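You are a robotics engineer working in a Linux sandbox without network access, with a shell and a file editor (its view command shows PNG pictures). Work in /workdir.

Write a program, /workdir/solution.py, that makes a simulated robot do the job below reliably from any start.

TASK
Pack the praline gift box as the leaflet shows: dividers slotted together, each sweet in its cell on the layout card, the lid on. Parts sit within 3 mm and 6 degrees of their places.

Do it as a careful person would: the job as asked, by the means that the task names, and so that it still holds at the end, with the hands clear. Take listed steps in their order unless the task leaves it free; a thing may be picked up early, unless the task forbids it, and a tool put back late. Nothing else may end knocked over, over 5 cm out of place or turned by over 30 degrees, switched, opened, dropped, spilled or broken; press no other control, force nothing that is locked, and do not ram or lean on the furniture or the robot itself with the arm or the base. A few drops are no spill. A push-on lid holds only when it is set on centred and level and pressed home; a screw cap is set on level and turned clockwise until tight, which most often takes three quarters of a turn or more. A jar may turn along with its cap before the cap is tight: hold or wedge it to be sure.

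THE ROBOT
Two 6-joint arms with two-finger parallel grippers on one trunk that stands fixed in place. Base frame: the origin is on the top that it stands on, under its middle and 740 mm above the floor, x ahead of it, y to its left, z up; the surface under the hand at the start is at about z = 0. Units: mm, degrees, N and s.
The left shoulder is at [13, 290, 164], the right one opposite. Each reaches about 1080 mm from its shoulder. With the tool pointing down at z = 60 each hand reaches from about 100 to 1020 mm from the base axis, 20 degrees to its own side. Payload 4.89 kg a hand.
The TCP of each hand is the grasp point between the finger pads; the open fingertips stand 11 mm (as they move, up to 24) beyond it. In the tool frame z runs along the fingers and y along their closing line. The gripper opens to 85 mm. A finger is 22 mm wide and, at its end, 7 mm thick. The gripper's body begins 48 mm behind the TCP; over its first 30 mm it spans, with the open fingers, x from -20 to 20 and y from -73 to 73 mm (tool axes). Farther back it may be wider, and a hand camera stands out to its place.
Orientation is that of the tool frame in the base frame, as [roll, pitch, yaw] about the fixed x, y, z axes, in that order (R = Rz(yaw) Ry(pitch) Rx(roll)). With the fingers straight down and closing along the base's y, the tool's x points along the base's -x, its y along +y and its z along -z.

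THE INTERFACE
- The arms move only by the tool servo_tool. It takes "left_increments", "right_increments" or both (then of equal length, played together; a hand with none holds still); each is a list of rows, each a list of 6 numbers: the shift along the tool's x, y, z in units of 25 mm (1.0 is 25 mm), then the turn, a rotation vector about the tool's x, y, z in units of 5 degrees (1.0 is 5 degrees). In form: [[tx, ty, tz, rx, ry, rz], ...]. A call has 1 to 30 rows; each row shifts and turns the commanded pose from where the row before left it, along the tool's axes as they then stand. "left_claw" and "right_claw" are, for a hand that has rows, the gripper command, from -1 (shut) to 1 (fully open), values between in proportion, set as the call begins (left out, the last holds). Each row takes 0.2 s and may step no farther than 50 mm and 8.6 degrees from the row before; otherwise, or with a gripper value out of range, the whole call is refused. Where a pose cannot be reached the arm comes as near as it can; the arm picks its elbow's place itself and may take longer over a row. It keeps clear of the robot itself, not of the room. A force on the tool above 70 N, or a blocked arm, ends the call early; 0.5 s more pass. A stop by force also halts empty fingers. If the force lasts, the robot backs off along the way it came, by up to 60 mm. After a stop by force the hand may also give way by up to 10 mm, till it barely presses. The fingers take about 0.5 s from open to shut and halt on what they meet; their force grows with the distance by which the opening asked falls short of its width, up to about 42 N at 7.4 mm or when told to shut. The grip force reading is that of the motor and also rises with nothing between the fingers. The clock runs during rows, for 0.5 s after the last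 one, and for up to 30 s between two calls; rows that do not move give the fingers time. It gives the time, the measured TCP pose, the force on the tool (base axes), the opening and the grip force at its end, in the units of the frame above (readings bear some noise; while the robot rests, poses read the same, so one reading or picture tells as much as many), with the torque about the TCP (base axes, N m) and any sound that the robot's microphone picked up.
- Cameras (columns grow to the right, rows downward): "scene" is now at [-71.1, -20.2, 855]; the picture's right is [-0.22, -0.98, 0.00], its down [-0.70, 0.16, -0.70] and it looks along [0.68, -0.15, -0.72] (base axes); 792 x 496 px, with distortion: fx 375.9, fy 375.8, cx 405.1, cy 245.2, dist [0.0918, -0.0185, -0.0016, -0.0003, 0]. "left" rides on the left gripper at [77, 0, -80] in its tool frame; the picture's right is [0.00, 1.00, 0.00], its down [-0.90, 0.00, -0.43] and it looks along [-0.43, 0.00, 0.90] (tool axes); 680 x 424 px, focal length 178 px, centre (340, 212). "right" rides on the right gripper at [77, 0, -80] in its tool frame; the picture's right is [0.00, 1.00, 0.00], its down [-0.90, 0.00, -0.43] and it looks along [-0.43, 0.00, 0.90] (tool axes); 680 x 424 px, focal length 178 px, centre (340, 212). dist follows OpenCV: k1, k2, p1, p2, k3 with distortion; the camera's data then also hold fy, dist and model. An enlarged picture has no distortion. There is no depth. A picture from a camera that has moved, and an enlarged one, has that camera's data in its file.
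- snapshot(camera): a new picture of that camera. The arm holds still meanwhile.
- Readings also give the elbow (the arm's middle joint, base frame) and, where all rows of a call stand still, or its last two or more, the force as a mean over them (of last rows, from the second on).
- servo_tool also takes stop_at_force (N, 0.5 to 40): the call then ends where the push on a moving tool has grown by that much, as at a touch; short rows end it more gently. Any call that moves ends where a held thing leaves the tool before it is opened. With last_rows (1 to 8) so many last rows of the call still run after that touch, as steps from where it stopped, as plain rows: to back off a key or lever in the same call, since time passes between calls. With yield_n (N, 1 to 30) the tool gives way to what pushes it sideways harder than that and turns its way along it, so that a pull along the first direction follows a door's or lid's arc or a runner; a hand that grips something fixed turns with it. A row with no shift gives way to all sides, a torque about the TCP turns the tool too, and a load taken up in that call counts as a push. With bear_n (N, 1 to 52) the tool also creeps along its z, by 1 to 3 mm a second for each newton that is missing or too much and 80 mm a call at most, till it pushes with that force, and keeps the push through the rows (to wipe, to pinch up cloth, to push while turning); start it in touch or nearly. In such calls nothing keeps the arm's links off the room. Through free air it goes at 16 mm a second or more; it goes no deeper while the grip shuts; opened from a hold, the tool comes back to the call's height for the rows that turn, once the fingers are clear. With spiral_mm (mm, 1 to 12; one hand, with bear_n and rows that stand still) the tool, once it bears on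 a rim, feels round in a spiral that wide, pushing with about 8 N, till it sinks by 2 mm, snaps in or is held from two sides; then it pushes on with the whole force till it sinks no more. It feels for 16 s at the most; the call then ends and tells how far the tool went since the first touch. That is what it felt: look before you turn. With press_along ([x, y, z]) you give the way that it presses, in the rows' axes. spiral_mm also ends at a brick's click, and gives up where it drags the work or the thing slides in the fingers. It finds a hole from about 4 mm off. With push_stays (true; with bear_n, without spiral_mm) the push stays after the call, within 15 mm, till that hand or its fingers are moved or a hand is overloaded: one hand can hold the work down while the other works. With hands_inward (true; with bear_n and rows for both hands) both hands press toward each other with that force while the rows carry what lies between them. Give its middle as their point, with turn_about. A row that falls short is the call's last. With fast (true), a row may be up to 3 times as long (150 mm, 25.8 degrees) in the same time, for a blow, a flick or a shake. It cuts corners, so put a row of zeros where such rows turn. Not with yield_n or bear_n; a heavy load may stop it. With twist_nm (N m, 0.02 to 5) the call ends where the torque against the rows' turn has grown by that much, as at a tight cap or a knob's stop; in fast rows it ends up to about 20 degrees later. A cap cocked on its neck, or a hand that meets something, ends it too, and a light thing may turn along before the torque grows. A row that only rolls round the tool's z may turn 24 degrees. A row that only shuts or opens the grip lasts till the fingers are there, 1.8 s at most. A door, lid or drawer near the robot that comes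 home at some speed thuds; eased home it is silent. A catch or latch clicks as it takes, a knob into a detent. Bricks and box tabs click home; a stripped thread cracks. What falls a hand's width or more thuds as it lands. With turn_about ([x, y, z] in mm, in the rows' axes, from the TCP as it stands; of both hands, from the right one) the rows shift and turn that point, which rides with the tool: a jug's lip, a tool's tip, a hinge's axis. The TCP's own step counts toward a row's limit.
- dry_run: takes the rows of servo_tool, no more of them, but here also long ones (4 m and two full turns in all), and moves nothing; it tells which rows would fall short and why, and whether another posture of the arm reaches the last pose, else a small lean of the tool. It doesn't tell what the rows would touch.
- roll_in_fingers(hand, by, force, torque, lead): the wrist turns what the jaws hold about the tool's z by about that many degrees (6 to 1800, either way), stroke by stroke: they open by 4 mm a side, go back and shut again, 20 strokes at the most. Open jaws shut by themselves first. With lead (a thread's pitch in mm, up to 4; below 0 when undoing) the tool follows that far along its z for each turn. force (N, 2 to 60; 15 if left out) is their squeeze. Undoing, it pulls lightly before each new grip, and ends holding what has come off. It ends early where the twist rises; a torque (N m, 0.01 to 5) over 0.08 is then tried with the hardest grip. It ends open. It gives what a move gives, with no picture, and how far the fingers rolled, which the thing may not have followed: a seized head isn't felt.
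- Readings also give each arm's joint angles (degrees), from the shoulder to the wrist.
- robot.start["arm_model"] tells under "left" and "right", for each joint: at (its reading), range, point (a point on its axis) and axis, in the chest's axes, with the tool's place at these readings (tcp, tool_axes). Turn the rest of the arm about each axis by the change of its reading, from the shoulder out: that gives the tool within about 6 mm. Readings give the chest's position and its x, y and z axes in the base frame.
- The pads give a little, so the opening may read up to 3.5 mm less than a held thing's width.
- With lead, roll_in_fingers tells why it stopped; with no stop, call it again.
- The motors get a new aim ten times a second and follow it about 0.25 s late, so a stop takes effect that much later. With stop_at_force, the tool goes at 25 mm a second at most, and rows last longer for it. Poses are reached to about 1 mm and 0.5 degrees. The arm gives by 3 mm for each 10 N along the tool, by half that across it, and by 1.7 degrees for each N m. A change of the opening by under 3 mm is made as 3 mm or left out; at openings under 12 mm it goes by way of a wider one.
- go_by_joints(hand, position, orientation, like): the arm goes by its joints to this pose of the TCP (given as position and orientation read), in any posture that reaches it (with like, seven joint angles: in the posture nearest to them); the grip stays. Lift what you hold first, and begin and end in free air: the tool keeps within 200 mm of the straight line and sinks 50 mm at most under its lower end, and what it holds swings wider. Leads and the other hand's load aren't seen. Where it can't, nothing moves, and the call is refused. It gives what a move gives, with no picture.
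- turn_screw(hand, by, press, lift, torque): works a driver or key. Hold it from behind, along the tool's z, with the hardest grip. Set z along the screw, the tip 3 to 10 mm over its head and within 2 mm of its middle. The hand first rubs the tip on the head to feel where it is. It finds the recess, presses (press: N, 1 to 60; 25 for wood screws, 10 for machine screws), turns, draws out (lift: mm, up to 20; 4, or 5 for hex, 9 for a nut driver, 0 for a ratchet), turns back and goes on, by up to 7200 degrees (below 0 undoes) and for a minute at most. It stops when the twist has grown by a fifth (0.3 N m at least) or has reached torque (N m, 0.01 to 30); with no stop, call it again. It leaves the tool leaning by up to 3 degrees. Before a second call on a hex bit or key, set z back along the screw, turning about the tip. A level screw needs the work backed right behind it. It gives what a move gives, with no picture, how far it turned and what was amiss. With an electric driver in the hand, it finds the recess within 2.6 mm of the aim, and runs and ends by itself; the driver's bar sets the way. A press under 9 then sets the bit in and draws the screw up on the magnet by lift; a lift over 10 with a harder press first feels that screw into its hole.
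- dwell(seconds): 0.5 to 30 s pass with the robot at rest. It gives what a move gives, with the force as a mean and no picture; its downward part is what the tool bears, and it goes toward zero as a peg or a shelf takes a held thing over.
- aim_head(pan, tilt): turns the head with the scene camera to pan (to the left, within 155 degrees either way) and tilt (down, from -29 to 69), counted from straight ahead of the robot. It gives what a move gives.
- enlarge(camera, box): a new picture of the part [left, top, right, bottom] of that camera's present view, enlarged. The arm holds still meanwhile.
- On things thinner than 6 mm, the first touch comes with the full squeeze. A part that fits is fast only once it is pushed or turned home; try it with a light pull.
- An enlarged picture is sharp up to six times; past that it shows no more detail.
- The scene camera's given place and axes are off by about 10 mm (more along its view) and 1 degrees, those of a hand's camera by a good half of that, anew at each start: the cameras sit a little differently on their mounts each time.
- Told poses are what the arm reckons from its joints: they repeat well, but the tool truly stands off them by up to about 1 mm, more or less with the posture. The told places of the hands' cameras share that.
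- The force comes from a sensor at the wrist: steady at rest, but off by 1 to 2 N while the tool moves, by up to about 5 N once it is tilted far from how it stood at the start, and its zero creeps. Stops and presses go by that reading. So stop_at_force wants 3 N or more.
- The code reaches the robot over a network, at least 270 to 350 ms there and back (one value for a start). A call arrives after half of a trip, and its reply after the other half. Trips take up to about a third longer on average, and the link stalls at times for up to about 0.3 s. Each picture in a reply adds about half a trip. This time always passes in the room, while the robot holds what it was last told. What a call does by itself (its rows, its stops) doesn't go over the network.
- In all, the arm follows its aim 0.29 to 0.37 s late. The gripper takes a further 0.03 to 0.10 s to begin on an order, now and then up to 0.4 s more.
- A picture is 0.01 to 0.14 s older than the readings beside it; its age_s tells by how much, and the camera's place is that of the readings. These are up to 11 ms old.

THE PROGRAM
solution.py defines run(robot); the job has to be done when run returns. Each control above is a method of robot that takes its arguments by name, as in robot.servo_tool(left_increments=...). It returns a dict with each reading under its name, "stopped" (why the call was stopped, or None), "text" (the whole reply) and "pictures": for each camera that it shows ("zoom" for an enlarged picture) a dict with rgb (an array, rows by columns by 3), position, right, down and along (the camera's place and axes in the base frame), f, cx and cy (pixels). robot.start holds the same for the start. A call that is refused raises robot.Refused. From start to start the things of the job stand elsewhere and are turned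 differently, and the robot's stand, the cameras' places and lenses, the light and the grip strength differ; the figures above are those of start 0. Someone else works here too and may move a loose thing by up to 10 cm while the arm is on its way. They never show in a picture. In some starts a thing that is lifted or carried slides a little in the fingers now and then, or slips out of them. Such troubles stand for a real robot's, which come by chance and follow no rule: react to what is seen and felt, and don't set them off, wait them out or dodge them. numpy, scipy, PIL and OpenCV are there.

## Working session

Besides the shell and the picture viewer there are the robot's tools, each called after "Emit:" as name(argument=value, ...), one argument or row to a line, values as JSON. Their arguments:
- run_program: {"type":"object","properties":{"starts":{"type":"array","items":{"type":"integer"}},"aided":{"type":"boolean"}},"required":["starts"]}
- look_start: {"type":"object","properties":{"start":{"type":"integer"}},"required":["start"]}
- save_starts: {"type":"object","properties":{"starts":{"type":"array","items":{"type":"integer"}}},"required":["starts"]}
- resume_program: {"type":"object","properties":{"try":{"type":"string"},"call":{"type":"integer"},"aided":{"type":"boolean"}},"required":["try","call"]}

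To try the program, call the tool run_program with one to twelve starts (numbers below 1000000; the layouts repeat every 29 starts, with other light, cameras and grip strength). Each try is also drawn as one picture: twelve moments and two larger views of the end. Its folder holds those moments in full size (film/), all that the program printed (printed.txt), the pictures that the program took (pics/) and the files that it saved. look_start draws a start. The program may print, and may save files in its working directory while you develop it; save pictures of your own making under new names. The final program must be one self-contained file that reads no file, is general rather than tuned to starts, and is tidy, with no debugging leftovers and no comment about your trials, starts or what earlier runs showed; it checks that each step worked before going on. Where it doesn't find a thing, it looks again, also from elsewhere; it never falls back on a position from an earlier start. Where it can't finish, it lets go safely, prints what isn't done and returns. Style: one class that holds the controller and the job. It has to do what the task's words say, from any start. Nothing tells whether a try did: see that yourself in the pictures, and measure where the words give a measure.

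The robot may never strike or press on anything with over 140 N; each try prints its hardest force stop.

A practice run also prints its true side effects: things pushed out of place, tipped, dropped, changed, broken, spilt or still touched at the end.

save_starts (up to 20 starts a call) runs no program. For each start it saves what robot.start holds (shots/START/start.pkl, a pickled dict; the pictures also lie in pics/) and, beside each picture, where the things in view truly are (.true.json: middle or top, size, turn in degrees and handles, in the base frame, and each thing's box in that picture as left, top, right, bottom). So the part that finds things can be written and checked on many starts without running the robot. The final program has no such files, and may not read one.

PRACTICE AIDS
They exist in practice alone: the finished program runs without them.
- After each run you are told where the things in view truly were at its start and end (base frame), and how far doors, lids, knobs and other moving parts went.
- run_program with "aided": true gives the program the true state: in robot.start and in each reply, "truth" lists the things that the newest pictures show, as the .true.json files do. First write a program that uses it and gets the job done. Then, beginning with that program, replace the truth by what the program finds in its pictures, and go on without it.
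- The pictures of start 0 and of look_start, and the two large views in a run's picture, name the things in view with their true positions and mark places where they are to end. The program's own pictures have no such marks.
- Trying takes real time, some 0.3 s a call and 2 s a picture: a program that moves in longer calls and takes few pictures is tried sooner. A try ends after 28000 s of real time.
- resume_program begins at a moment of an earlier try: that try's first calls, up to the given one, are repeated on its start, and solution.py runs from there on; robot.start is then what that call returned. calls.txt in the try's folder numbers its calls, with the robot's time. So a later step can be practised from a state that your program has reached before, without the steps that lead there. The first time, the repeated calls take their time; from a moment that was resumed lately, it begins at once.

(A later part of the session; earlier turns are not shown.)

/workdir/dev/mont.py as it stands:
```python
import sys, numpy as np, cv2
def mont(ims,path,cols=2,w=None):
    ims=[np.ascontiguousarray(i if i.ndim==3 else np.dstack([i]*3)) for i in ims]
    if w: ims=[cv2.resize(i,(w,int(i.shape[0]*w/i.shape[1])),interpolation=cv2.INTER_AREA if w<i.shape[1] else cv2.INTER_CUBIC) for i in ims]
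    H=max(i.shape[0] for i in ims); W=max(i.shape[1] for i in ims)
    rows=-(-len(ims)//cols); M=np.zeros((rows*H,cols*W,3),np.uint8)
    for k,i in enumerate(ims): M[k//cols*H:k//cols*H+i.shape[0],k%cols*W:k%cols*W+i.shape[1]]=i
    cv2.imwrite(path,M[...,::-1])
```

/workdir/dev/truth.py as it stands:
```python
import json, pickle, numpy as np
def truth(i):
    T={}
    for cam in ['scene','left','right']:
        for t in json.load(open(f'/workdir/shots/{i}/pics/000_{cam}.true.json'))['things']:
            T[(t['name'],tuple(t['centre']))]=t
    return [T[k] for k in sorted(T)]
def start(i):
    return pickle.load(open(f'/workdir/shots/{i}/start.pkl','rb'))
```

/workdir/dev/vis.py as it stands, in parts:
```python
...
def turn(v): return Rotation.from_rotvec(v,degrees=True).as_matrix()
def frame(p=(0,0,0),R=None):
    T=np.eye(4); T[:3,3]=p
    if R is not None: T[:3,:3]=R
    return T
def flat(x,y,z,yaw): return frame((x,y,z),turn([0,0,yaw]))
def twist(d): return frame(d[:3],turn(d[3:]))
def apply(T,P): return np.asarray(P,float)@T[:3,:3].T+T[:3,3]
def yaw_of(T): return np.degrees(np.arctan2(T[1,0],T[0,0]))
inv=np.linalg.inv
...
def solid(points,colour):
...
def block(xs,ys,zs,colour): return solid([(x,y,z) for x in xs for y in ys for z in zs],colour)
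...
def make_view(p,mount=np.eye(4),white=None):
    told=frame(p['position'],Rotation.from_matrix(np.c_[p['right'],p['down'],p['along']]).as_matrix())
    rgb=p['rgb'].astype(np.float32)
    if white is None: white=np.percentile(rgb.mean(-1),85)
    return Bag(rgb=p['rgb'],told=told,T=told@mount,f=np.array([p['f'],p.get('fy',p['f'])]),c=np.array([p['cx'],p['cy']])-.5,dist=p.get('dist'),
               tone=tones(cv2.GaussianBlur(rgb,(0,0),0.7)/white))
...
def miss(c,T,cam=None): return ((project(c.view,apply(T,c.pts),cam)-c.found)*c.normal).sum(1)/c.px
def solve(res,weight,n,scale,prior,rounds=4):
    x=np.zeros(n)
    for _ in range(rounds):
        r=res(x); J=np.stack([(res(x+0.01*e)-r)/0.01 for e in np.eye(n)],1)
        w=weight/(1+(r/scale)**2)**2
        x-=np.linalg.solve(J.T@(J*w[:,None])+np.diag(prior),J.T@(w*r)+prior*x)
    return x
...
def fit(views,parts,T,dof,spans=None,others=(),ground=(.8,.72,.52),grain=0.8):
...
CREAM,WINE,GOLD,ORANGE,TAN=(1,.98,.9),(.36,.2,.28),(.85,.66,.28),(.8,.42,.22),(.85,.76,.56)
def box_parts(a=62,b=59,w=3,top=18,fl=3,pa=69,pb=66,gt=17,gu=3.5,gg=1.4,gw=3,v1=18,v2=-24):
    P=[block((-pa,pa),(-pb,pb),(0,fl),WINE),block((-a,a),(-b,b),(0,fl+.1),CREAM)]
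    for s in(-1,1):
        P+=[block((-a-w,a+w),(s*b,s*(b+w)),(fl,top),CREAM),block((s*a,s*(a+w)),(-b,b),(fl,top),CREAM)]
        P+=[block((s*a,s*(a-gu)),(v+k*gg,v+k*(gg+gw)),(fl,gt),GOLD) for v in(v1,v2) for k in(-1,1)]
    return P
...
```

View /workdir/dev/a.png

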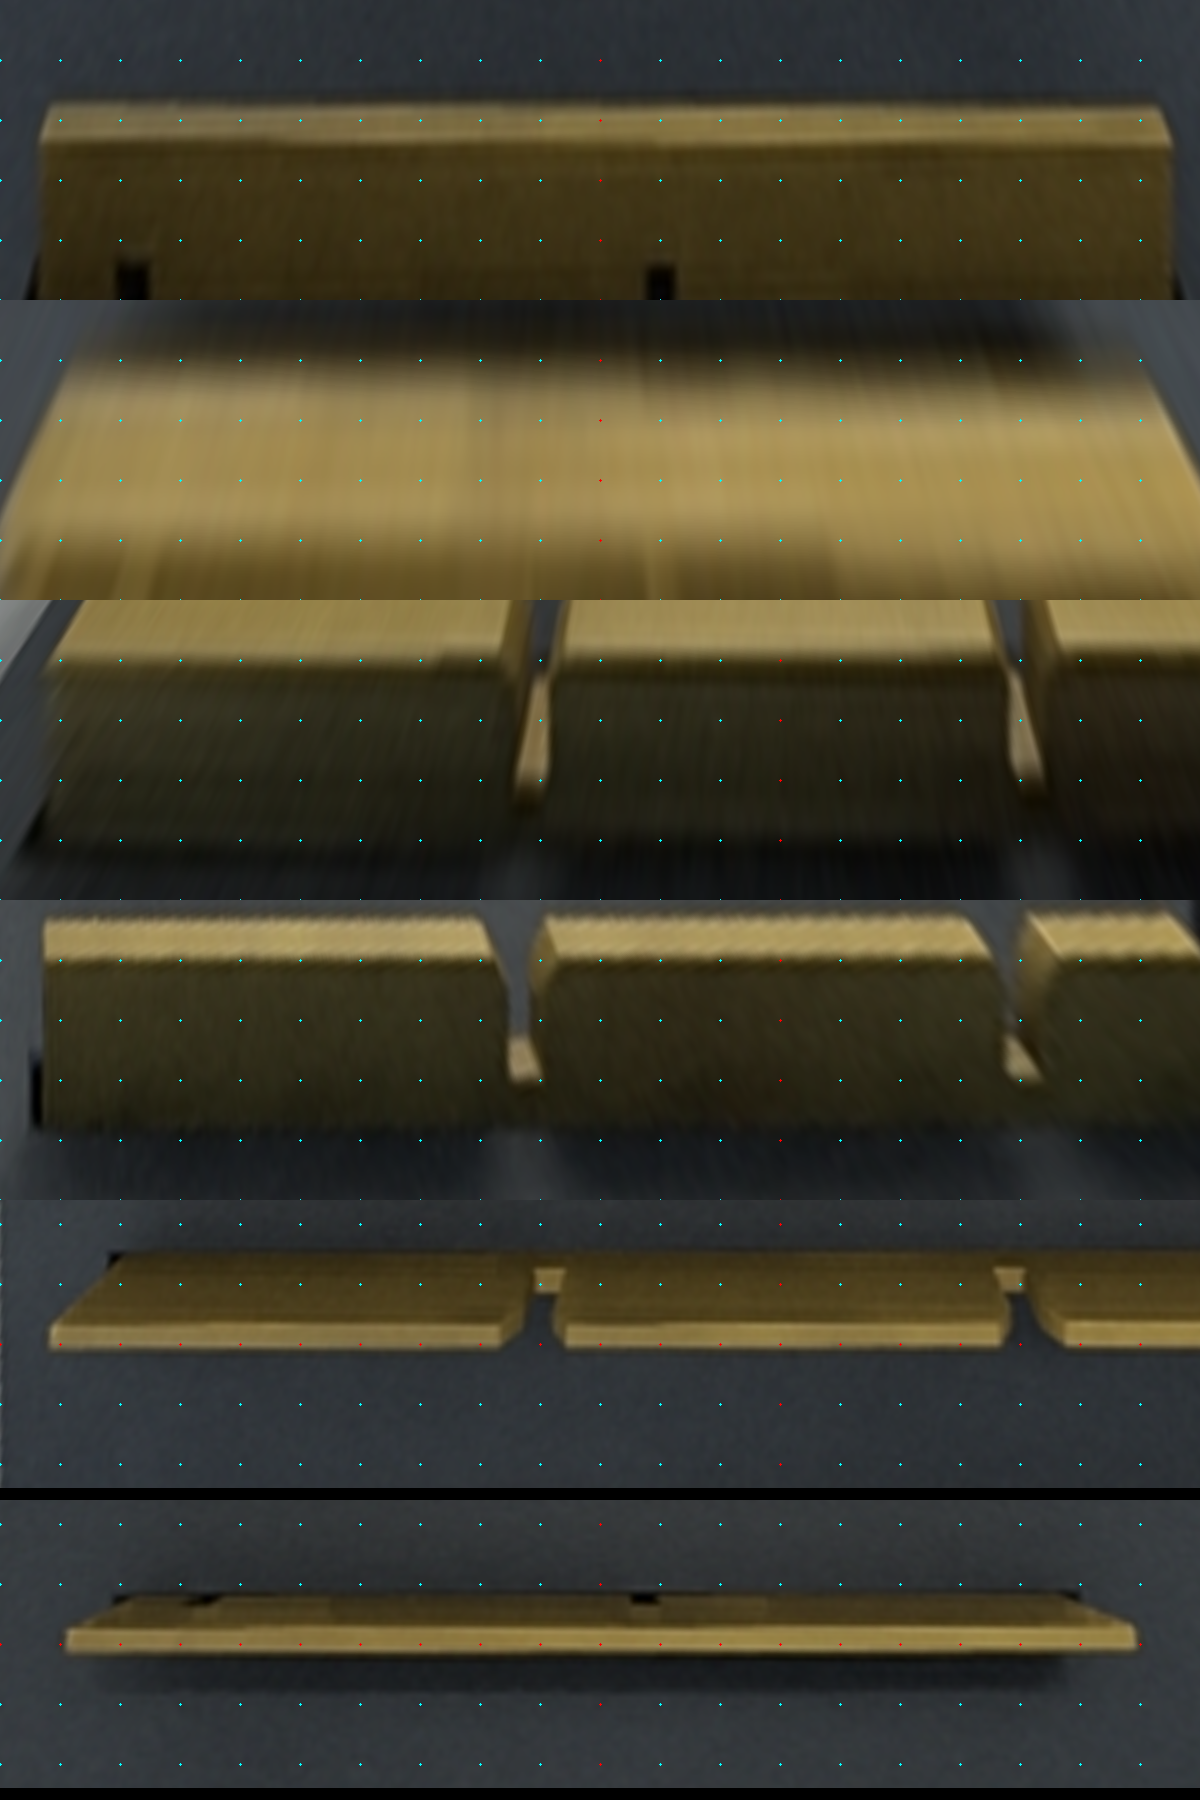

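```bash
cd /workdir/dev && cat > t5.py <<'EOF'
from truth import *
from mont import *
ims=[start(i)['pictures']['scene']['rgb'] for i in range(29)]
mont(ims[:15],'a.png',3,660); mont(ims[15:],'b.png',3,660)
for i in range(29):
    T=truth(i); b=[t for t in T if t['name']=='gift box'][0]
    s=start(i)
    print(i,s['left_position'],s['right_position'],' '.join(f"{t['name'][:5]}{t['centre'][0]:.0f},{t['centre'][1]:.0f},{t['yaw']:.0f}" for t in T if t['name'] in('gift box','ribboned lid','layout card','praline leaflet')))
EOF
python3 t5.py
```

```text
0 [551.8, 98.9, 324.1] [499.3, -417.0, 243.4] gift 755,-205,90 layou556,-572,67 prali513,-65,89 ribbo762,-580,97
1 [473.0, 40.8, 302.2] [582.1, -493.2, 253.5] gift 761,-202,85 layou482,-425,70 prali530,-67,91 ribbo790,-634,85
2 [553.0, 93.5, 282.1] [454.3, -398.3, 311.4] gift 765,-201,91 layou559,-468,103 prali490,-60,93 ribbo743,-599,81
3 [480.9, 384.1, 304.7] [557.3, -59.5, 242.9] gift 363,52,-88 layou520,438,-98 prali605,-25,-95 ribbo299,455,-115
4 [559.8, 32.9, 240.6] [517.8, -461.1, 324.9] gift 748,-204,100 layou471,-503,80 prali514,-52,89 ribbo758,-618,71
5 [449.2, 405.2, 281.5] [474.3, 9.3, 299.2] gift 357,86,-84 layou605,427,-106 prali615,17,-90 ribbo282,506,-76
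6 [382.3, 474.5, 252.1] [472.4, 43.7, 290.2] gift 732,390,135 layou782,27,140 prali476,327,129 ribbo1010,85,162
7 [555.4, 78.5, 325.0] [578.9, -555.9, 296.1] gift 752,-207,90 layou480,-439,94 prali510,-65,81 ribbo690,-640,58
8 [554.7, 84.0, 301.1] [569.4, -509.8, 238.3] gift 759,-203,86 layou488,-534,70 prali504,-55,97 ribbo836,-619,96
9 [464.1, 466.9, 292.7] [470.3, 58.5, 286.6] gift 743,387,142 layou795,-9,155 prali460,351,137 ribbo1086,149,118
10 [545.9, 561.5, 257.6] [388.8, 22.1, 323.6] gift 363,112,-91 layou574,310,-73 prali619,-68,-89 ribbo266,503,-83
11 [640.9, 90.7, 276.7] [470.6, -472.3, 292.3] gift 756,-188,92 layou549,-571,85 prali507,-68,87 ribbo734,-640,94
12 [554.6, 564.2, 276.2] [564.3, -423.0, 314.7] gift 747,-217,86 layou575,-564,86 prali508,-57,94 ribbo778,-571,90
13 [560.0, 29.9, 323.2] [567.4, -437.8, 239.4] gift 761,-198,95 layou475,-508,105 prali488,-64,89 ribbo758,-611,102
14 [386.7, 873.4, 318.4] [386.0, 44.8, 323.6] gift 735,406,129 prali473,344,132 ribbo1028,50,125
15 [559.7, 35.7, 335.2] [558.9, -492.6, 340.5] gift 746,-214,95 layou511,-495,107 prali514,-77,84 ribbo817,-589,114
16 [523.7, 552.3, 248.9] [471.2, 53.9, 270.4] gift 753,374,131 layou785,43,128 prali459,324,129 ribbo1072,183,118
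17 [491.5, 468.0, 336.3] [472.9, 38.4, 252.8] gift 738,392,133 layou759,-13,128 prali442,358,134 ribbo1024,70,171
18 [418.6, 519.0, 334.3] [385.2, 45.9, 343.8] gift 744,400,141 prali441,367,135 ribbo1048,141,133
19 [468.1, 522.8, 312.8] [387.3, 32.0, 322.0] gift 741,401,135 layou657,91,134 prali442,361,132 ribbo1043,105,111
20 [402.0, 501.7, 264.7] [560.8, -17.3, 317.0] gift 752,375,142 layou802,-34,105 prali436,357,128 ribbo1074,209,146
21 [559.1, 48.9, 277.7] [512.7, -437.2, 272.3] gift 748,-205,84 layou566,-472,83 prali519,-71,89 ribbo755,-639,105
22 [375.2, 476.5, 242.2] [473.9, 28.0, 243.0] gift 743,389,144 layou814,33,150 prali440,376,134 ribbo1037,122,119
23 [559.6, 40.5, 280.1] [556.9, -488.8, 271.3] gift 757,-198,92 layou512,-459,124 prali525,-64,92 ribbo731,-564,93
24 [438.6, 469.2, 307.9] [559.3, -37.5, 306.4] gift 348,95,-88 layou560,312,-89 prali616,-42,-93 ribbo425,533,-83
25 [473.8, 549.4, 295.9] [474.8, -11.4, 336.0] gift 763,387,138 layou800,-17,169 prali419,373,135 ribbo1077,197,119
26 [574.5, 529.7, 241.3] [474.6, 18.1, 262.6] gift 356,102,-90 layou648,371,-93 prali621,-26,-90 ribbo483,498,-84
27 [404.1, 511.7, 343.4] [561.0, -0.3, 308.4] gift 740,373,132 layou781,-34,125 prali469,347,137 ribbo1007,52,172
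28 [410.7, 500.9, 311.9] [474.7, -0.8, 326.7] gift 758,382,135 layou817,-2,159 prali455,344,138 ribbo1054,140,165
```

View /workdir/dev/a.png

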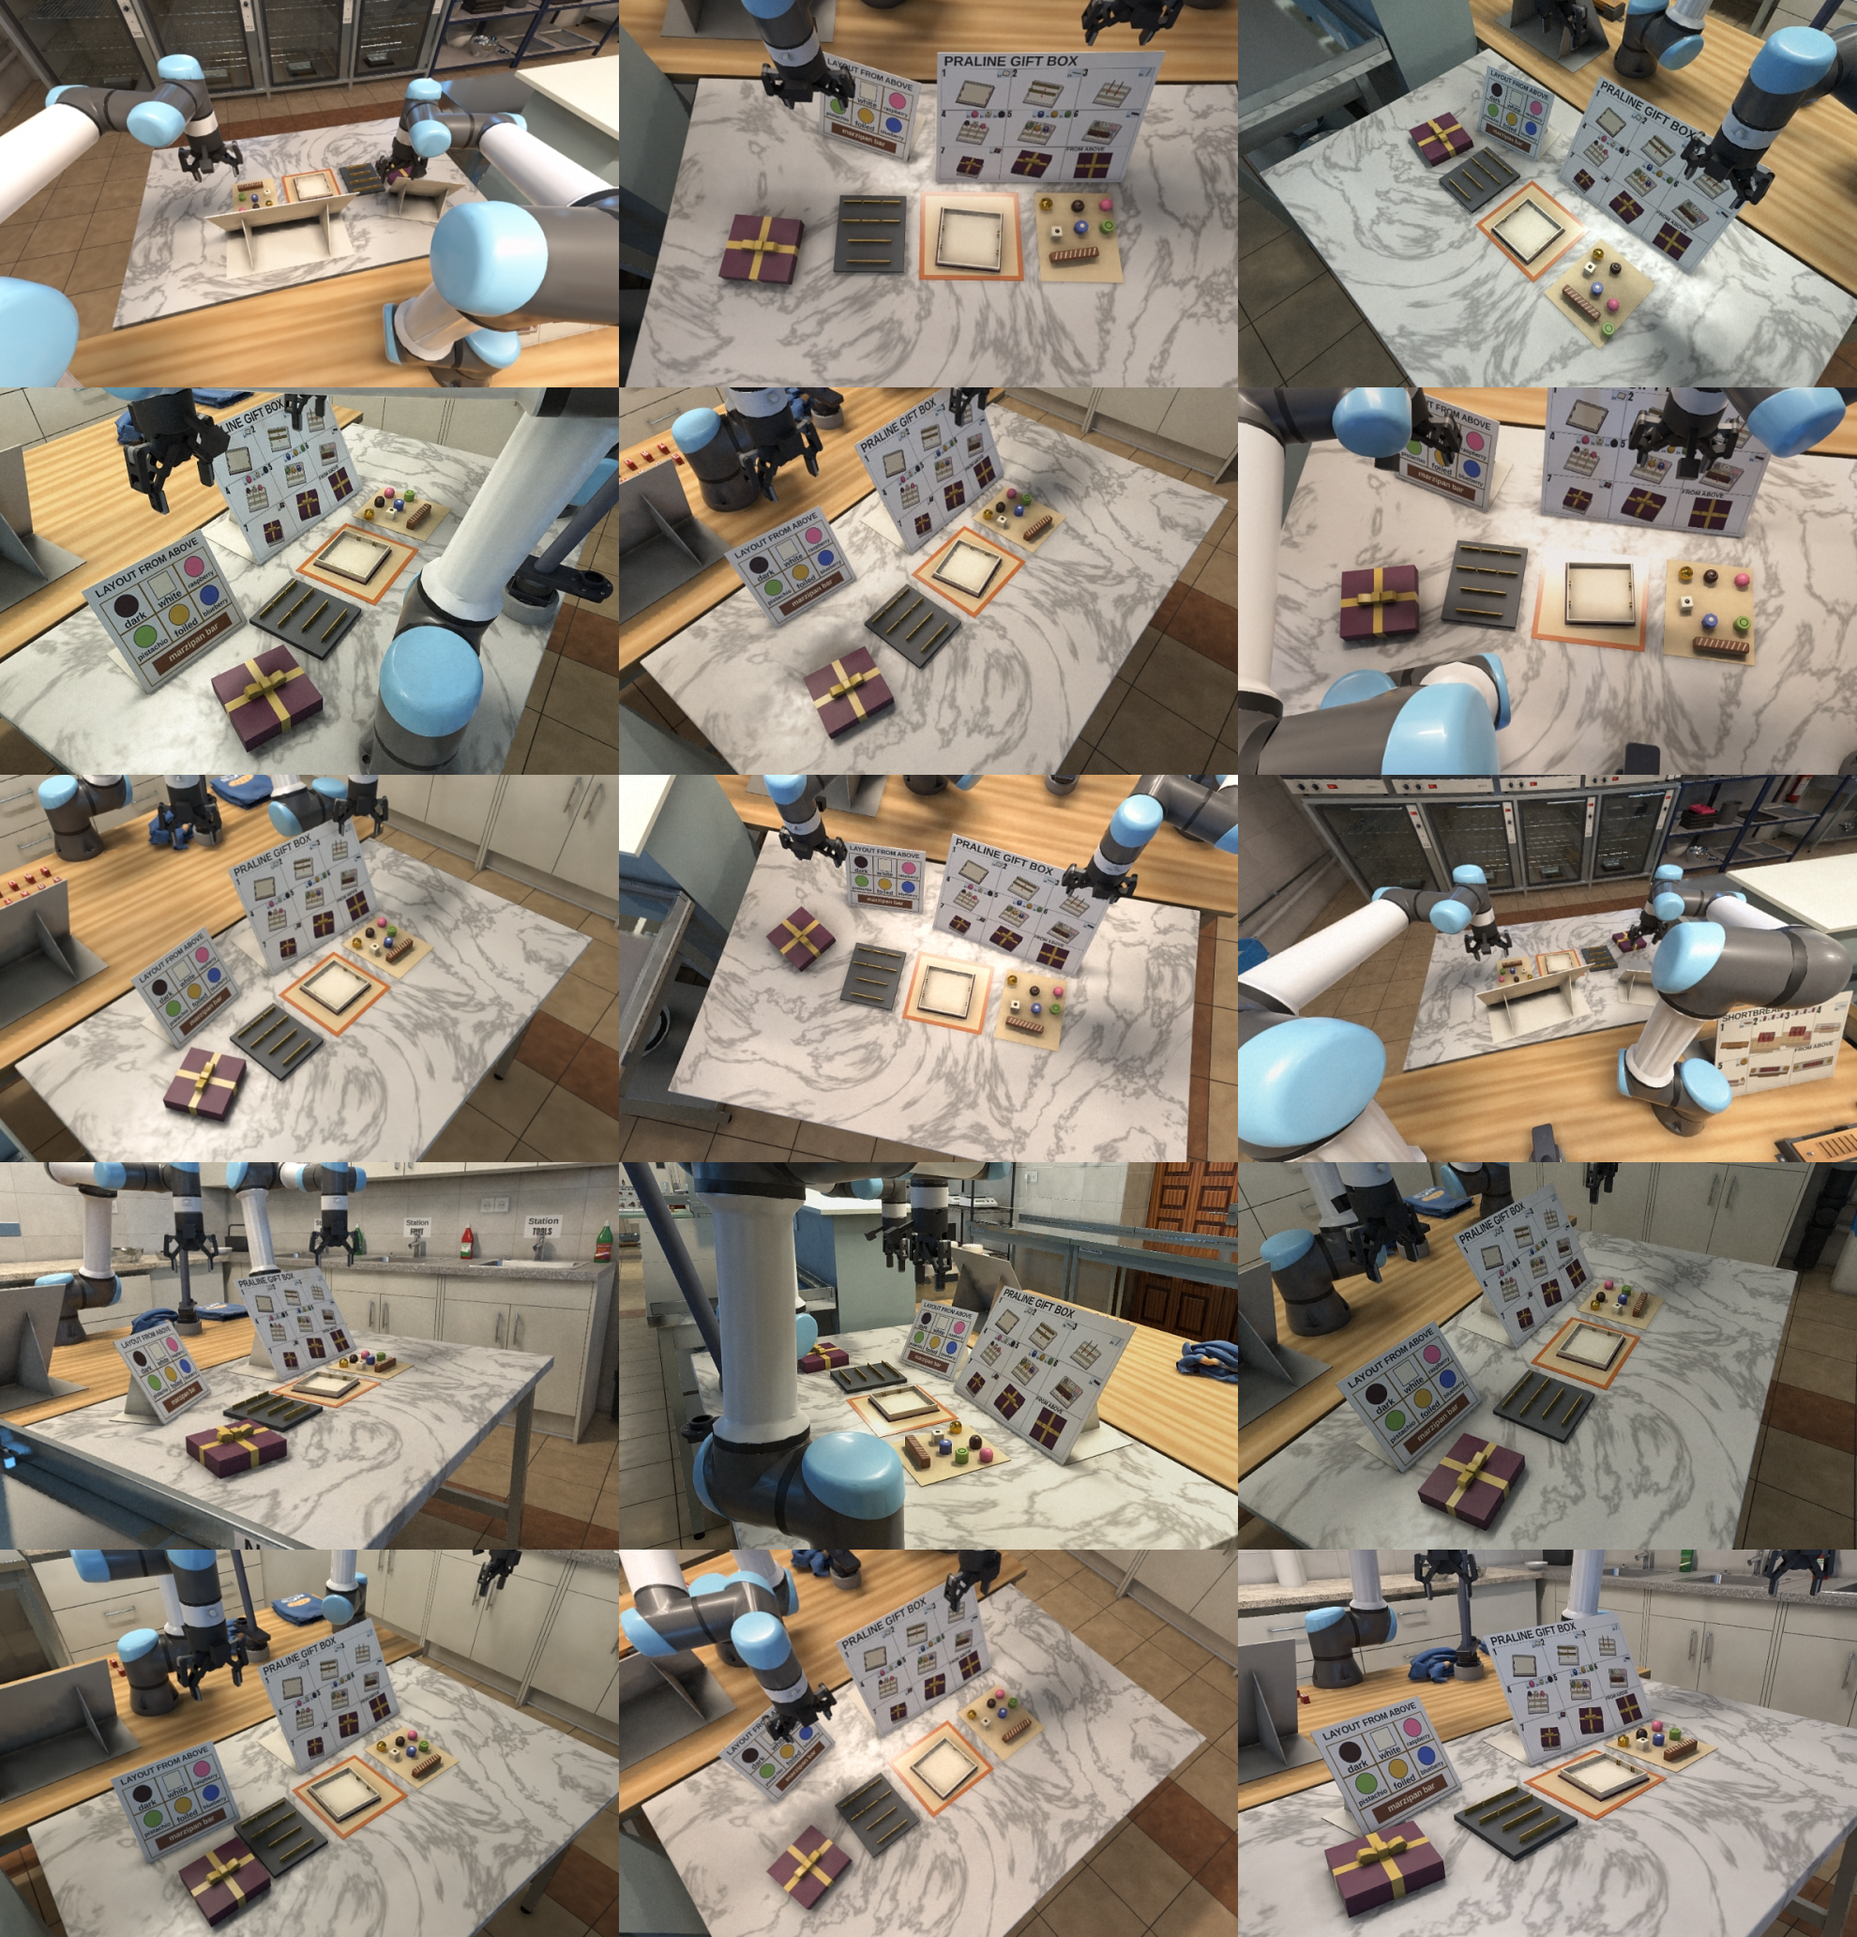

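View /workdir/dev/b.png

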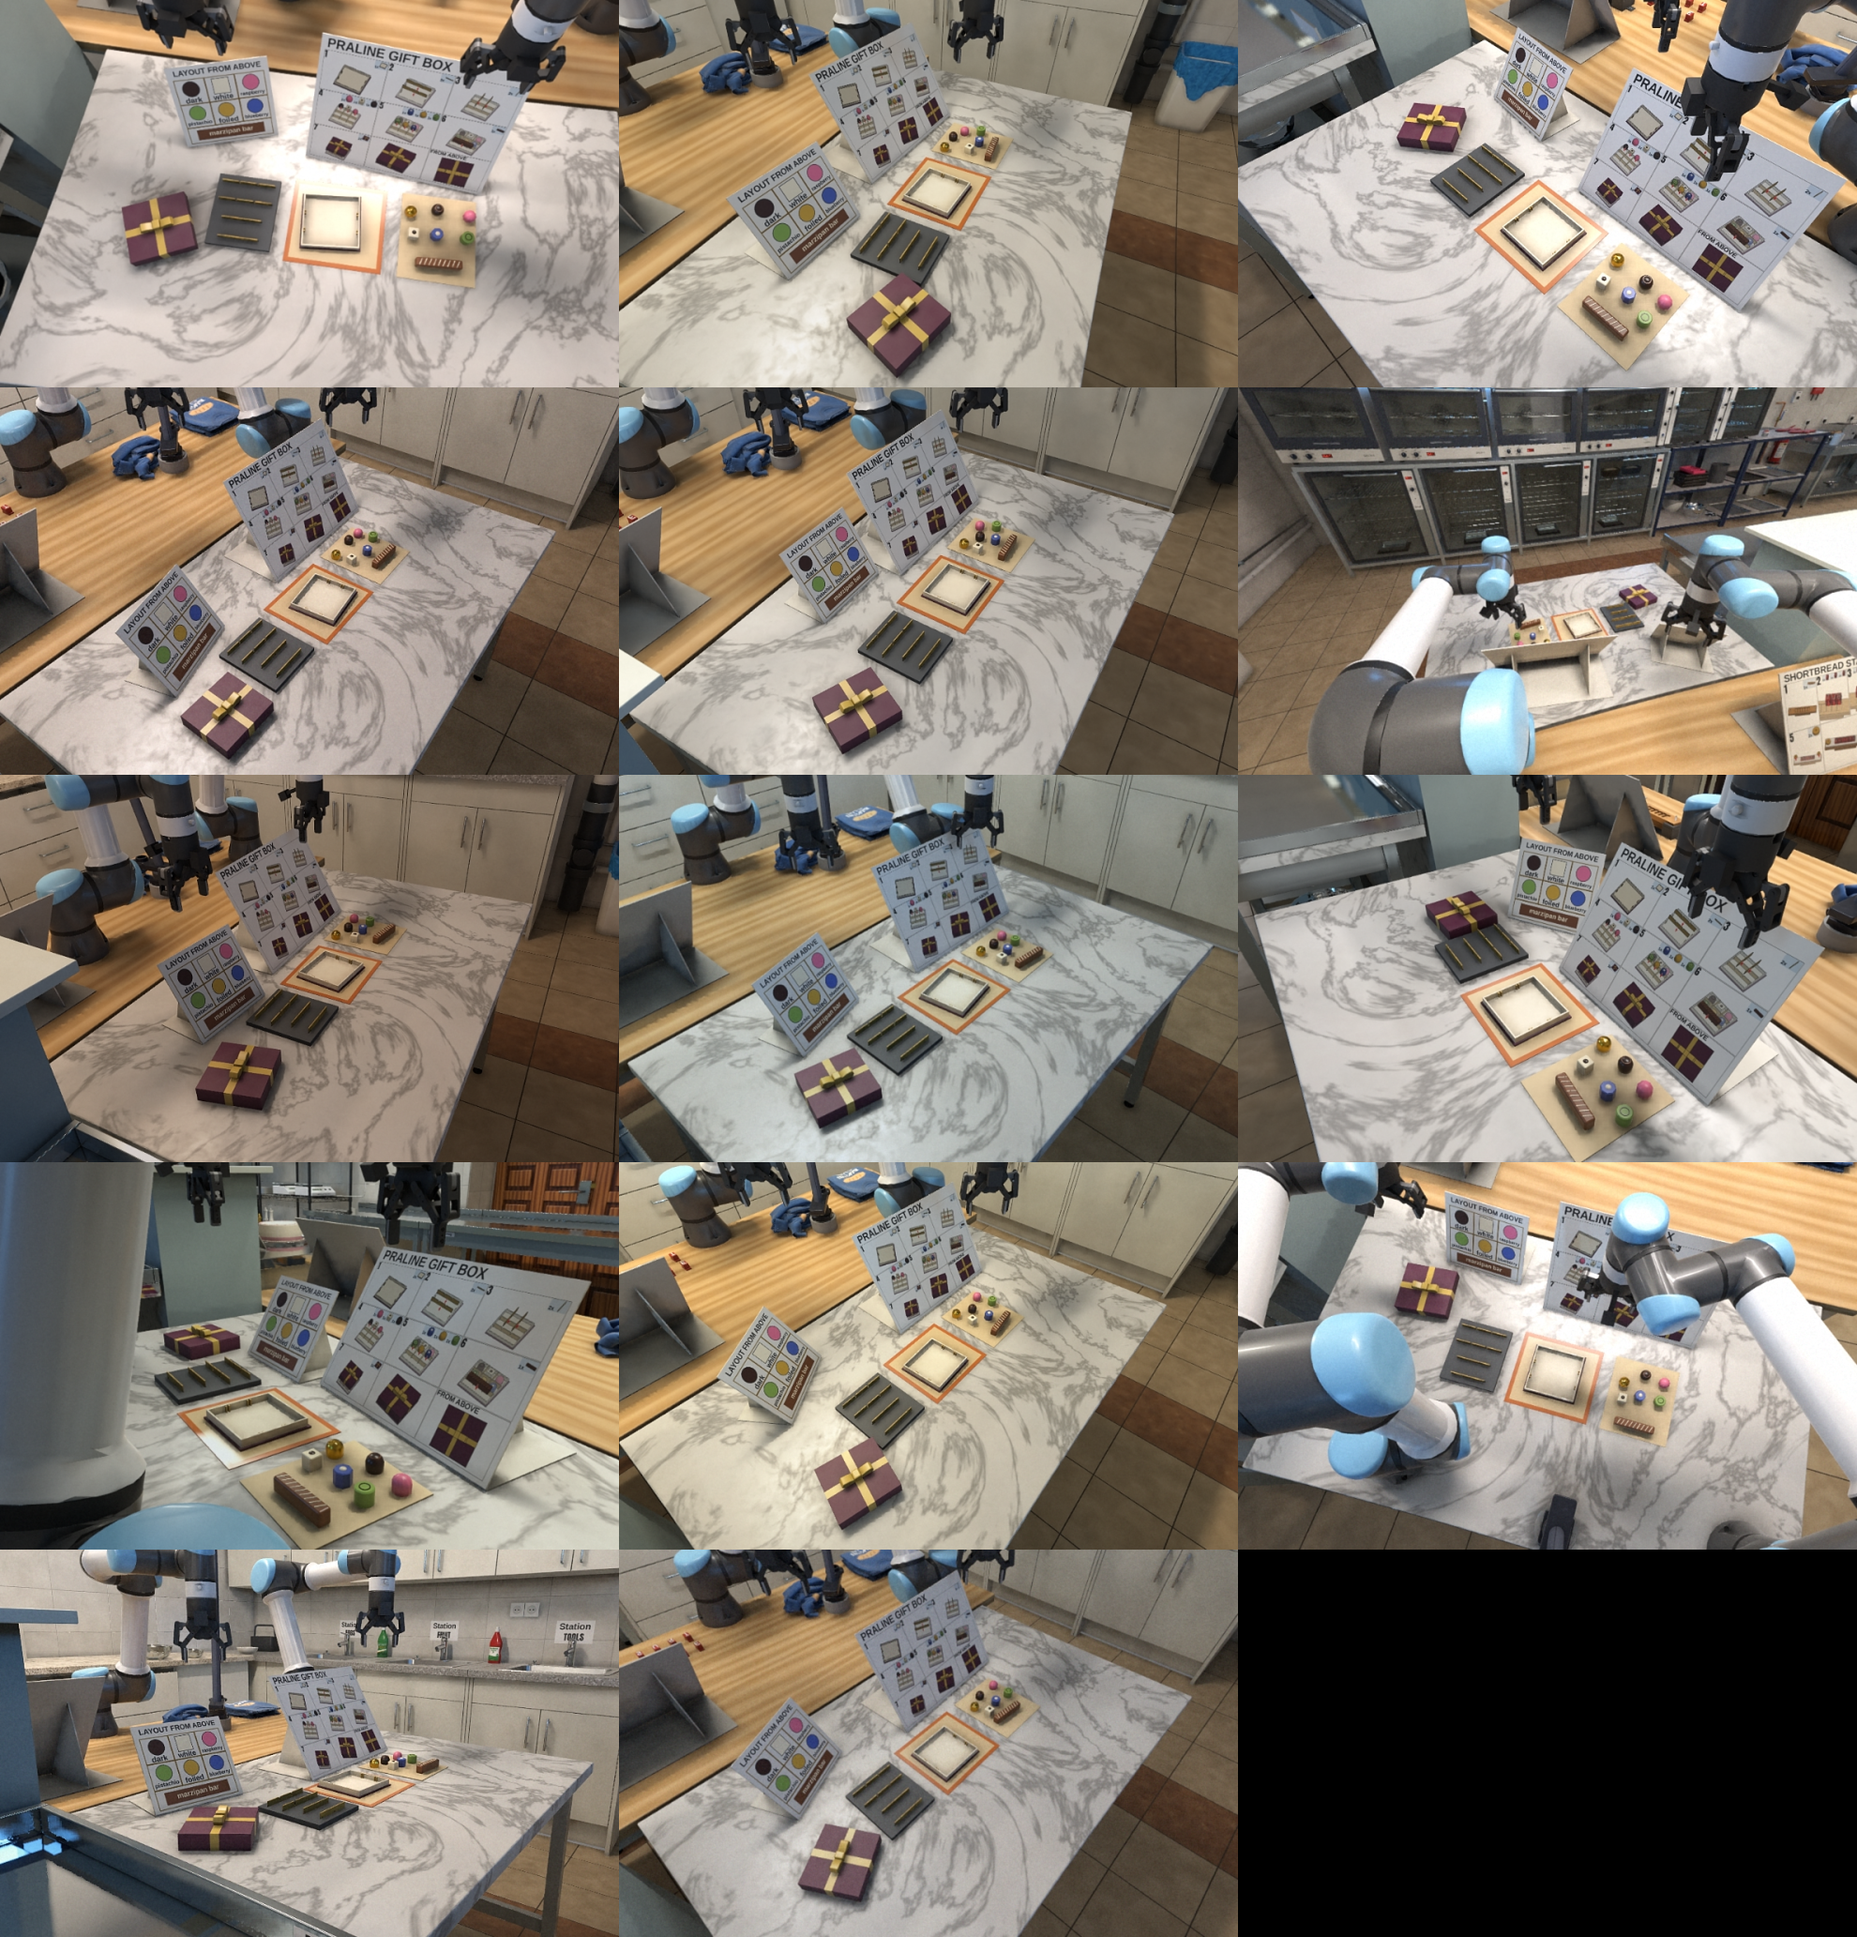

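```bash
cd /workdir && cat dev/e4.py; sed -n 4,40p runs/008_start1/printed.txt | cut -c1-110; sed -n 1,70p runs/009_start1/printed.txt | cut -c1-130
```

```text
def run(robot):
    x=X(robot); h='right'; rng=np.random.default_rng(0)
    C=list(x.pose(h)); log=[]
    def go(p,R,extra=0,**kw):
        p0,R0=C; p=np.array(p,float)
        rv=Rot.from_matrix(R0.T@R).as_rotvec(degrees=True)
        n=max(1,int(np.ceil(max(np.linalg.norm(p-p0)/40,np.linalg.norm(rv)/8))))
        rows=[list(map(float,np.r_[(R0@Rot.from_rotvec(rv*k/n,degrees=True).as_matrix()).T@(p-p0)/n/25,rv/n/5])) for k in range(n)]
        r=robot.servo_tool(right_increments=rows+[[0.]*6]*extra,**kw); C[:]=p,R
        log.append((p,R,np.array(r['right_position']),np.array(r['right_orientation']),np.array(r['right_joint angles'])))
    go([C[0][0],C[0][1],340],C[1]); go([740,-300,300],down(180))
    for R0 in (down(180),down(243,17)):
        go([760,-200,80],R0)
        for k in range(70):
            go(np.array([760,-200,80])+rng.uniform(-2,2,3),Rot.from_rotvec(rng.uniform(-1,1,3),degrees=True).as_matrix()@R0,extra=k%2)
    pickle.dump(log,open('log.pkl','wb'))
1  0.25 [0.1 0.9 0. ] [ 0.1  0.  -0. ] [ 0.1  0.   0.  -0.1  0.   0.   0.1]
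1  0.50 [0.1 0.9 0. ] [0. 0. 0.] [ 0.1  0.   0.  -0.1  0.   0.   0.1]
1  0.75 [0.1 0.9 0. ] [0. 0. 0.] [ 0.1  0.   0.  -0.1  0.   0.   0.1]
1  1.00 [0.1 0.9 0. ] [0. 0. 0.] [ 0.1  0.   0.  -0.1  0.   0.   0.1]
1  1.25 [0.1 0.8 0. ] [0. 0. 0.] [ 0.1  0.   0.  -0.1  0.   0.   0.1]
1  1.50 [-0.  2.  0.] [0. 0. 0.] [ 0.2  0.   0.  -0.2  0.   0.   0.2]
1  1.75 [ 0.   1.9 -0.1] [0. 0. 0.] [ 0.2  0.   0.  -0.2  0.   0.   0.2]
1  2.00 [ 0.   1.9 -0.1] [0. 0. 0.] [ 0.2  0.   0.  -0.2  0.   0.   0.2]
1  1.75 [ 0.   1.9 -0.1] [0. 0. 0.] [ 0.2  0.   0.  -0.2  0.   0.   0.2]
1  1.50 [ 0.   2.  -0.1] [0. 0. 0.] [ 0.2  0.   0.  -0.2  0.   0.   0.2]
1  1.25 [ 0.   1.9 -0.1] [0. 0. 0.] [ 0.2  0.   0.  -0.2  0.   0.   0.2]
1  1.00 [ 0.   1.9 -0.1] [0. 0. 0.] [ 0.2  0.   0.  -0.2  0.   0.   0.2]
1  0.75 [0.2 0.9 0.2] [0. 0. 0.] [ 0.1  0.   0.  -0.1  0.   0.   0.1]
1  0.50 [0.2 1.  0.3] [0. 0. 0.] [ 0.1  0.   0.  -0.1  0.   0.   0.1]
1  0.25 [0.2 0.9 0.3] [0. 0. 0.] [ 0.1  0.   0.  -0.1  0.   0.   0.1]
1  0.00 [0.2 1.  0.3] [0. 0. 0.] [ 0.1  0.   0.  -0.1  0.   0.   0.1]
1 -0.25 [0.2 1.  0.3] [0. 0. 0.] [ 0.1  0.   0.  -0.1  0.   0.   0.1]
1 -0.50 [0.1 0.1 0.2] [0. 0. 0.] [0.  0.  0.  0.  0.1 0.  0. ]
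1 -0.75 [0.1 0.1 0.2] [0. 0. 0.] [0.  0.  0.  0.  0.1 0.  0. ]
1 -1.00 [0.1 0.1 0.2] [0. 0. 0.] [0.  0.  0.  0.  0.1 0.  0. ]
1 -1.25 [0.1 0.1 0.2] [0. 0. 0.] [0.  0.  0.  0.  0.1 0.  0. ]
1 -1.50 [-0.  -1.   0.3] [0. 0. 0.] [-0.1 -0.1  0.   0.   0.1  0.  -0.1]
1 -1.75 [-0.  -1.   0.2] [0. 0. 0.] [-0.1 -0.1  0.   0.   0.1  0.  -0.1]
1 -2.00 [-0.  -1.   0.2] [0. 0. 0.] [-0.1 -0.1  0.   0.   0.1  0.  -0.1]
1 -1.75 [-0.  -1.   0.2] [0. 0. 0.] [-0.1 -0.1  0.   0.   0.1  0.  -0.1]
1 -1.50 [-0.  -1.   0.2] [0. 0. 0.] [-0.1 -0.1  0.   0.   0.1  0.  -0.1]
1 -1.25 [-0.  -1.   0.2] [0. 0. 0.] [-0.1 -0.1  0.   0.   0.1  0.  -0.1]
1 -1.00 [-0.   0.1  0.3] [ 0.1  0.  -0. ] [0.  0.  0.  0.  0.1 0.  0. ]
1 -0.75 [-0.1 -0.   0.3] [0. 0. 0.] [0.  0.  0.  0.  0.1 0.  0. ]
1 -0.50 [-0.  -0.   0.3] [0. 0. 0.] [0.  0.  0.  0.  0.1 0.  0. ]
1 -0.25 [-0.  -0.   0.3] [0. 0. 0.] [0.  0.  0.  0.  0.1 0.  0. ]
1  0.00 [-0.  -0.   0.3] [0. 0. 0.] [0.  0.  0.  0.  0.1 0.  0. ]
0  0.25 [-0.  -0.   0.3] [0. 0. 0.] [0.  0.  0.  0.  0.1 0.  0. ]
0  0.50 [-0.  -0.   0.3] [0. 0. 0.] [0.  0.  0.  0.  0.1 0.  0. ]
0  0.75 [-0.  -0.   0.3] [0. 0. 0.] [0.  0.  0.  0.  0.1 0.  0. ]
0  1.00 [-0.  -0.   0.3] [0. 0. 0.] [0.  0.  0.  0.  0.1 0.  0. ]
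0  1.25 [1.2 1.  0. ] [0. 0. 0.] [ 0.1 -0.1  0.   0.1  0.2  0.   0.1]
```

```bash
mkdir -p /workdir/src && cd /workdir/dev && cat > lab.py <<'EOF'
import pickle
def down(yaw,lean=(0,0,0)): return turn(lean)@turn([0,0,yaw])@np.diag([1.,-1,-1])
def rotvec(R): return Rotation.from_matrix(R[:3,:3]).as_rotvec(degrees=True)
def boxm():
    P=box_parts(gu=4); P[1].edges=P[1].edges[:0]; P[1].sides=P[1].sides[:0]
    for p in P[2:]:
        k=p.edges[:,:,2].max(1)>4; p.edges=p.edges[k]; p.sides=p.sides[k]
    return P
def prism(xz,th,colour): return solid([(x,y,z) for x,z in xz for y in(-th,th)],colour)
def divm(long):
    if long: L,n=61.5,(-21,21)
    else: L,n=45,(-37.5,4.5)
    P=[]
    cuts=[-L,*n,L]
    f=(lambda z:z) if long else (lambda z:20-z)
    for a,b in zip(cuts,cuts[1:]):
        ia,ib=(a>-L),(b<L)
        P.append(prism([(a+1.35*ia,f(10)),(a+1.35*ia,f(17)),(a+2.75*ia,f(20)),(b-2.75*ib,f(20)),(b-1.35*ib,f(17)),(b-1.35*ib,f(10))],1,GOLD))
    P.append(block((-L,L),(-1,1),(f(0),f(10)),GOLD))
    return P
SLATE=(.2,.23,.27)
FLIP=frame(R=np.diag([1.,-1,-1]))
class Lab:
    def __init__(s,robot,hand):
        s.r=robot; s.h=hand; s.last=robot.start; s.aim=s.pose(); s.log=[]; s.mount=np.eye(4); s.truth={}
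        s.note(robot.start); s.gap=85
    def note(s,r):
        for t in r.get('truth',[]):
            s.truth.setdefault(t['name'],[])
        for n in set(t['name'] for t in r.get('truth',[])): s.truth[n]=[t for t in r['truth'] if t['name']==n]
    def tru(s,name,k=0):
        t=sorted(s.truth[name],key=lambda t:t['centre'])[k]; return flat(*t['centre'][:2],t['foot_top_z'][0],t['yaw'])
    def pose(s): return frame(s.last[s.h+'_position'],Rotation.from_euler('xyz',s.last[s.h+'_orientation'],degrees=True).as_matrix())
    def go(s,T,pace=40,gap=None,extra=0,**kw):
        A=s.aim; d=T[:3,3]-A[:3,3]; rv=rotvec(inv(A)@T)
        n=max(1,int(np.ceil(max(np.linalg.norm(d)/pace,np.linalg.norm(rv)/8)-1e-6)))
        rows=[list(map(float,np.r_[(A[:3,:3]@turn(rv*k/n)).T@d/n/25,rv/n/5])) for k in range(n)]+[[0.]*6]*extra
        if gap is not None: kw[s.h+'_claw']=float(np.clip(gap/42.5-1,-1,1))
        s.aim=T
        while rows:
            s.last=s.r.servo_tool(**{s.h+'_increments':rows[:30]},**kw); rows=rows[30:]
            if s.last['stopped']: s.aim=s.pose(); break
        if np.linalg.norm(s.pose()[:3,3]-s.aim[:3,3])>4: print('OFF',s.pose()[:3,3]-s.aim[:3,3],s.last['text'][:150]); s.aim=s.pose()
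        return s.last['stopped']
    def up(s,dz,**kw): return s.go(frame((0,0,dz))@s.aim,**kw)
    def grip(s,gap): s.go(s.aim,gap=gap,extra=2); return s.last[s.h+'_finger_gap'],s.last[s.h+'_grip_force']
    def F(s): return np.array(s.last[s.h+'_force'])
    def look(s,P=None,size=200,tag=''):
        if P is None: r=s.r.snapshot(camera=s.h); p=r['pictures'][s.h]
        else:
            q=apply(inv(s.pose()),P)-[77,0,-80]; a=q@[-.429,0,.903]
            u,v=340+178*q[1]/a,212+178*(q@[-.903,0,-.429])/a; w=min(340,max(57,178*size/a/2)); hh=w*424/680
            u=np.clip(u,w,680-w); v=np.clip(v,hh,424-hh)
            r=s.r.enlarge(camera=s.h,box=[int(max(0,u-w)),int(max(0,v-hh)),int(min(680,u+w)),int(min(424,v+hh))]); p=r['pictures']['zoom']
        s.note(r)
        s.log.append(dict(tag=tag,pic=p,pose=s.pose(),mount=s.mount,gap=s.last[s.h+'_finger_gap'],truth=r.get('truth')))
        return make_view(p,s.mount)
    def save(s): pickle.dump(s.log,open('log.pkl','wb'))
    def calibrate(s,T,yaws):
        B=boxm(); V=[]
        for yaw,z,back,tilt in yaws:
            R=down(yaw_of(T)+yaw); s.go(frame(T[:3,3]+[0,0,z]-R[:,0]*back,R@turn([0,tilt,0])))
            V.append(s.look(T[:3,3]+[0,0,15],260,'cal'))
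        for _ in range(2):
            cs=[]
            for v in V:
                v.T=v.told@s.mount
                f=fit([v],B,T,(0,1,2,5),(12,12,10,2)); f=fit([v],B,f.T,range(6)); cs+=f.cs
            w=np.concatenate([c.weight for c in cs])
            def res(x): return np.concatenate([miss(c,T@twist(x[6:]),c.view.told@s.mount@twist(x[:6])) for c in cs])
            x=np.zeros(12)
            for k in (20,2,.4): x+=solve(lambda y:res(x+y),w,12,k,np.full(12,.01))
            T,s.mount=T@twist(x[6:]),s.mount@twist(x[:6])
        print('box',T[:3,3],rotvec(T),'mount',s.mount[:3,3],rotvec(s.mount))
        return flat(*T[:3,3],yaw_of(T))
    def settle(s,G,tol=(.25,.2,9,9,9,.2),tries=12):
        rng=np.random.default_rng(len(s.log))
        s.go(G,pace=10)
        for k in range(tries):
            E=inv(G)@s.pose(); e=np.r_[E[:3,3],rotvec(E)]
            if (np.abs(e)<tol).all(): break
            s.go(G@twist(np.r_[rng.uniform(-2,2,2),-3,rng.uniform(-1,1,3)])); s.go(G)
        E=inv(G)@s.pose(); print('  settle',k,np.r_[E[:3,3],rotvec(E)])
def show(T): return f'{T[:3,3]} {Rotation.from_matrix(T[:3,:3]).as_euler("xyz",degrees=True)}'
EOF
cat > e5.py <<'EOF'
def run(robot):
    s=Lab(robot,'right')
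    try: job(s)
    finally: s.save()
def job(s):
    s.up(340-s.aim[2,3]); s.go(frame([740,-300,300],down(180)))
    B=s.calibrate(s.tru('gift box'),[(90,150,60,0),(5,90,50,0),(90,80,40,0),(180,90,40,20),(180,70,40,0)])
    BM=boxm()
    D=[s.tru('long divider',0),s.tru('long divider',1),s.tru('short divider',0),s.tru('short divider',1)]
    rack=([block((-75,75),(-90,90),(0,10.5),SLATE)],flat(750,-415,0,90))
    goals=[flat(0,18,3,180),flat(0,-24,3,180),flat(-21,13.5,3,90),flat(21,13.5,3,90)]
    inbox=[]
    for k,(T,G) in enumerate(zip(D,goals)):
        long=k<2; M=divm(long)
        if long: T=T@flat(0,0,0,180); hold=flat(0,0,34,0)@FLIP
        else: hold=flat(-16.5,0,34,180)@FLIP
        s.go(frame((0,0,40))@T@hold,gap=20)
        v=s.look(apply(T,[0,0,15]),220,'rack')
        f=fit([v],M,T,(0,1,5),(3,3,2),[rack],SLATE); T=f.T; print('divider',show(T),f.support,f.rms)
        s.go(frame((0,0,15))@T@hold); s.go(T@hold,pace=5)
        print(' grip',s.grip(0),s.F()); H=inv(s.pose())@T; print(' H',show(H))
        s.up(20,pace=4); print(' F',s.F()); s.up(30)
        s.go(frame((0,0,50))@B@G@inv(H)); s.go(frame((0,0,25))@B@G@inv(H))
        v=s.look(apply(s.pose(),[40,0,40]),200,'hover')
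        f=fit([v],BM,B,(0,1,5),(3,3,2),[(M,s.pose()@H)]+[(m,B@g) for m,g in inbox]); B=f.T; print(' box',show(B),f.support,f.rms)
        f=fit([v],M,s.pose()@H,(0,1,5),(2,2,2),[(BM,B)]); print(' held',show(inv(s.pose())@f.T),f.support,f.rms)
        H=inv(s.pose())@f.T
        s.look(apply(s.pose()@H,[(61.5 if long else -45),0,10]),50,'end')
        s.settle(frame((0,0,17 if long else 21.5))@B@G@inv(H))
        st=s.go(frame((0,0,-1.5))@B@G@inv(H),pace=1,stop_at_force=4); print(' in',st,show(inv(B@G)@s.pose()@H),s.F())
        s.look(apply(s.pose(),[40,0,40]),200,'in')
        print(' open',s.grip(14)); s.up(40)
        inbox.append((M,G)); s.look(apply(B,[0,0,10]),260,'after')
EOF
cd .. && cat dev/vis.py dev/lab.py dev/e5.py > solution.py
```

```text
(no output)
```

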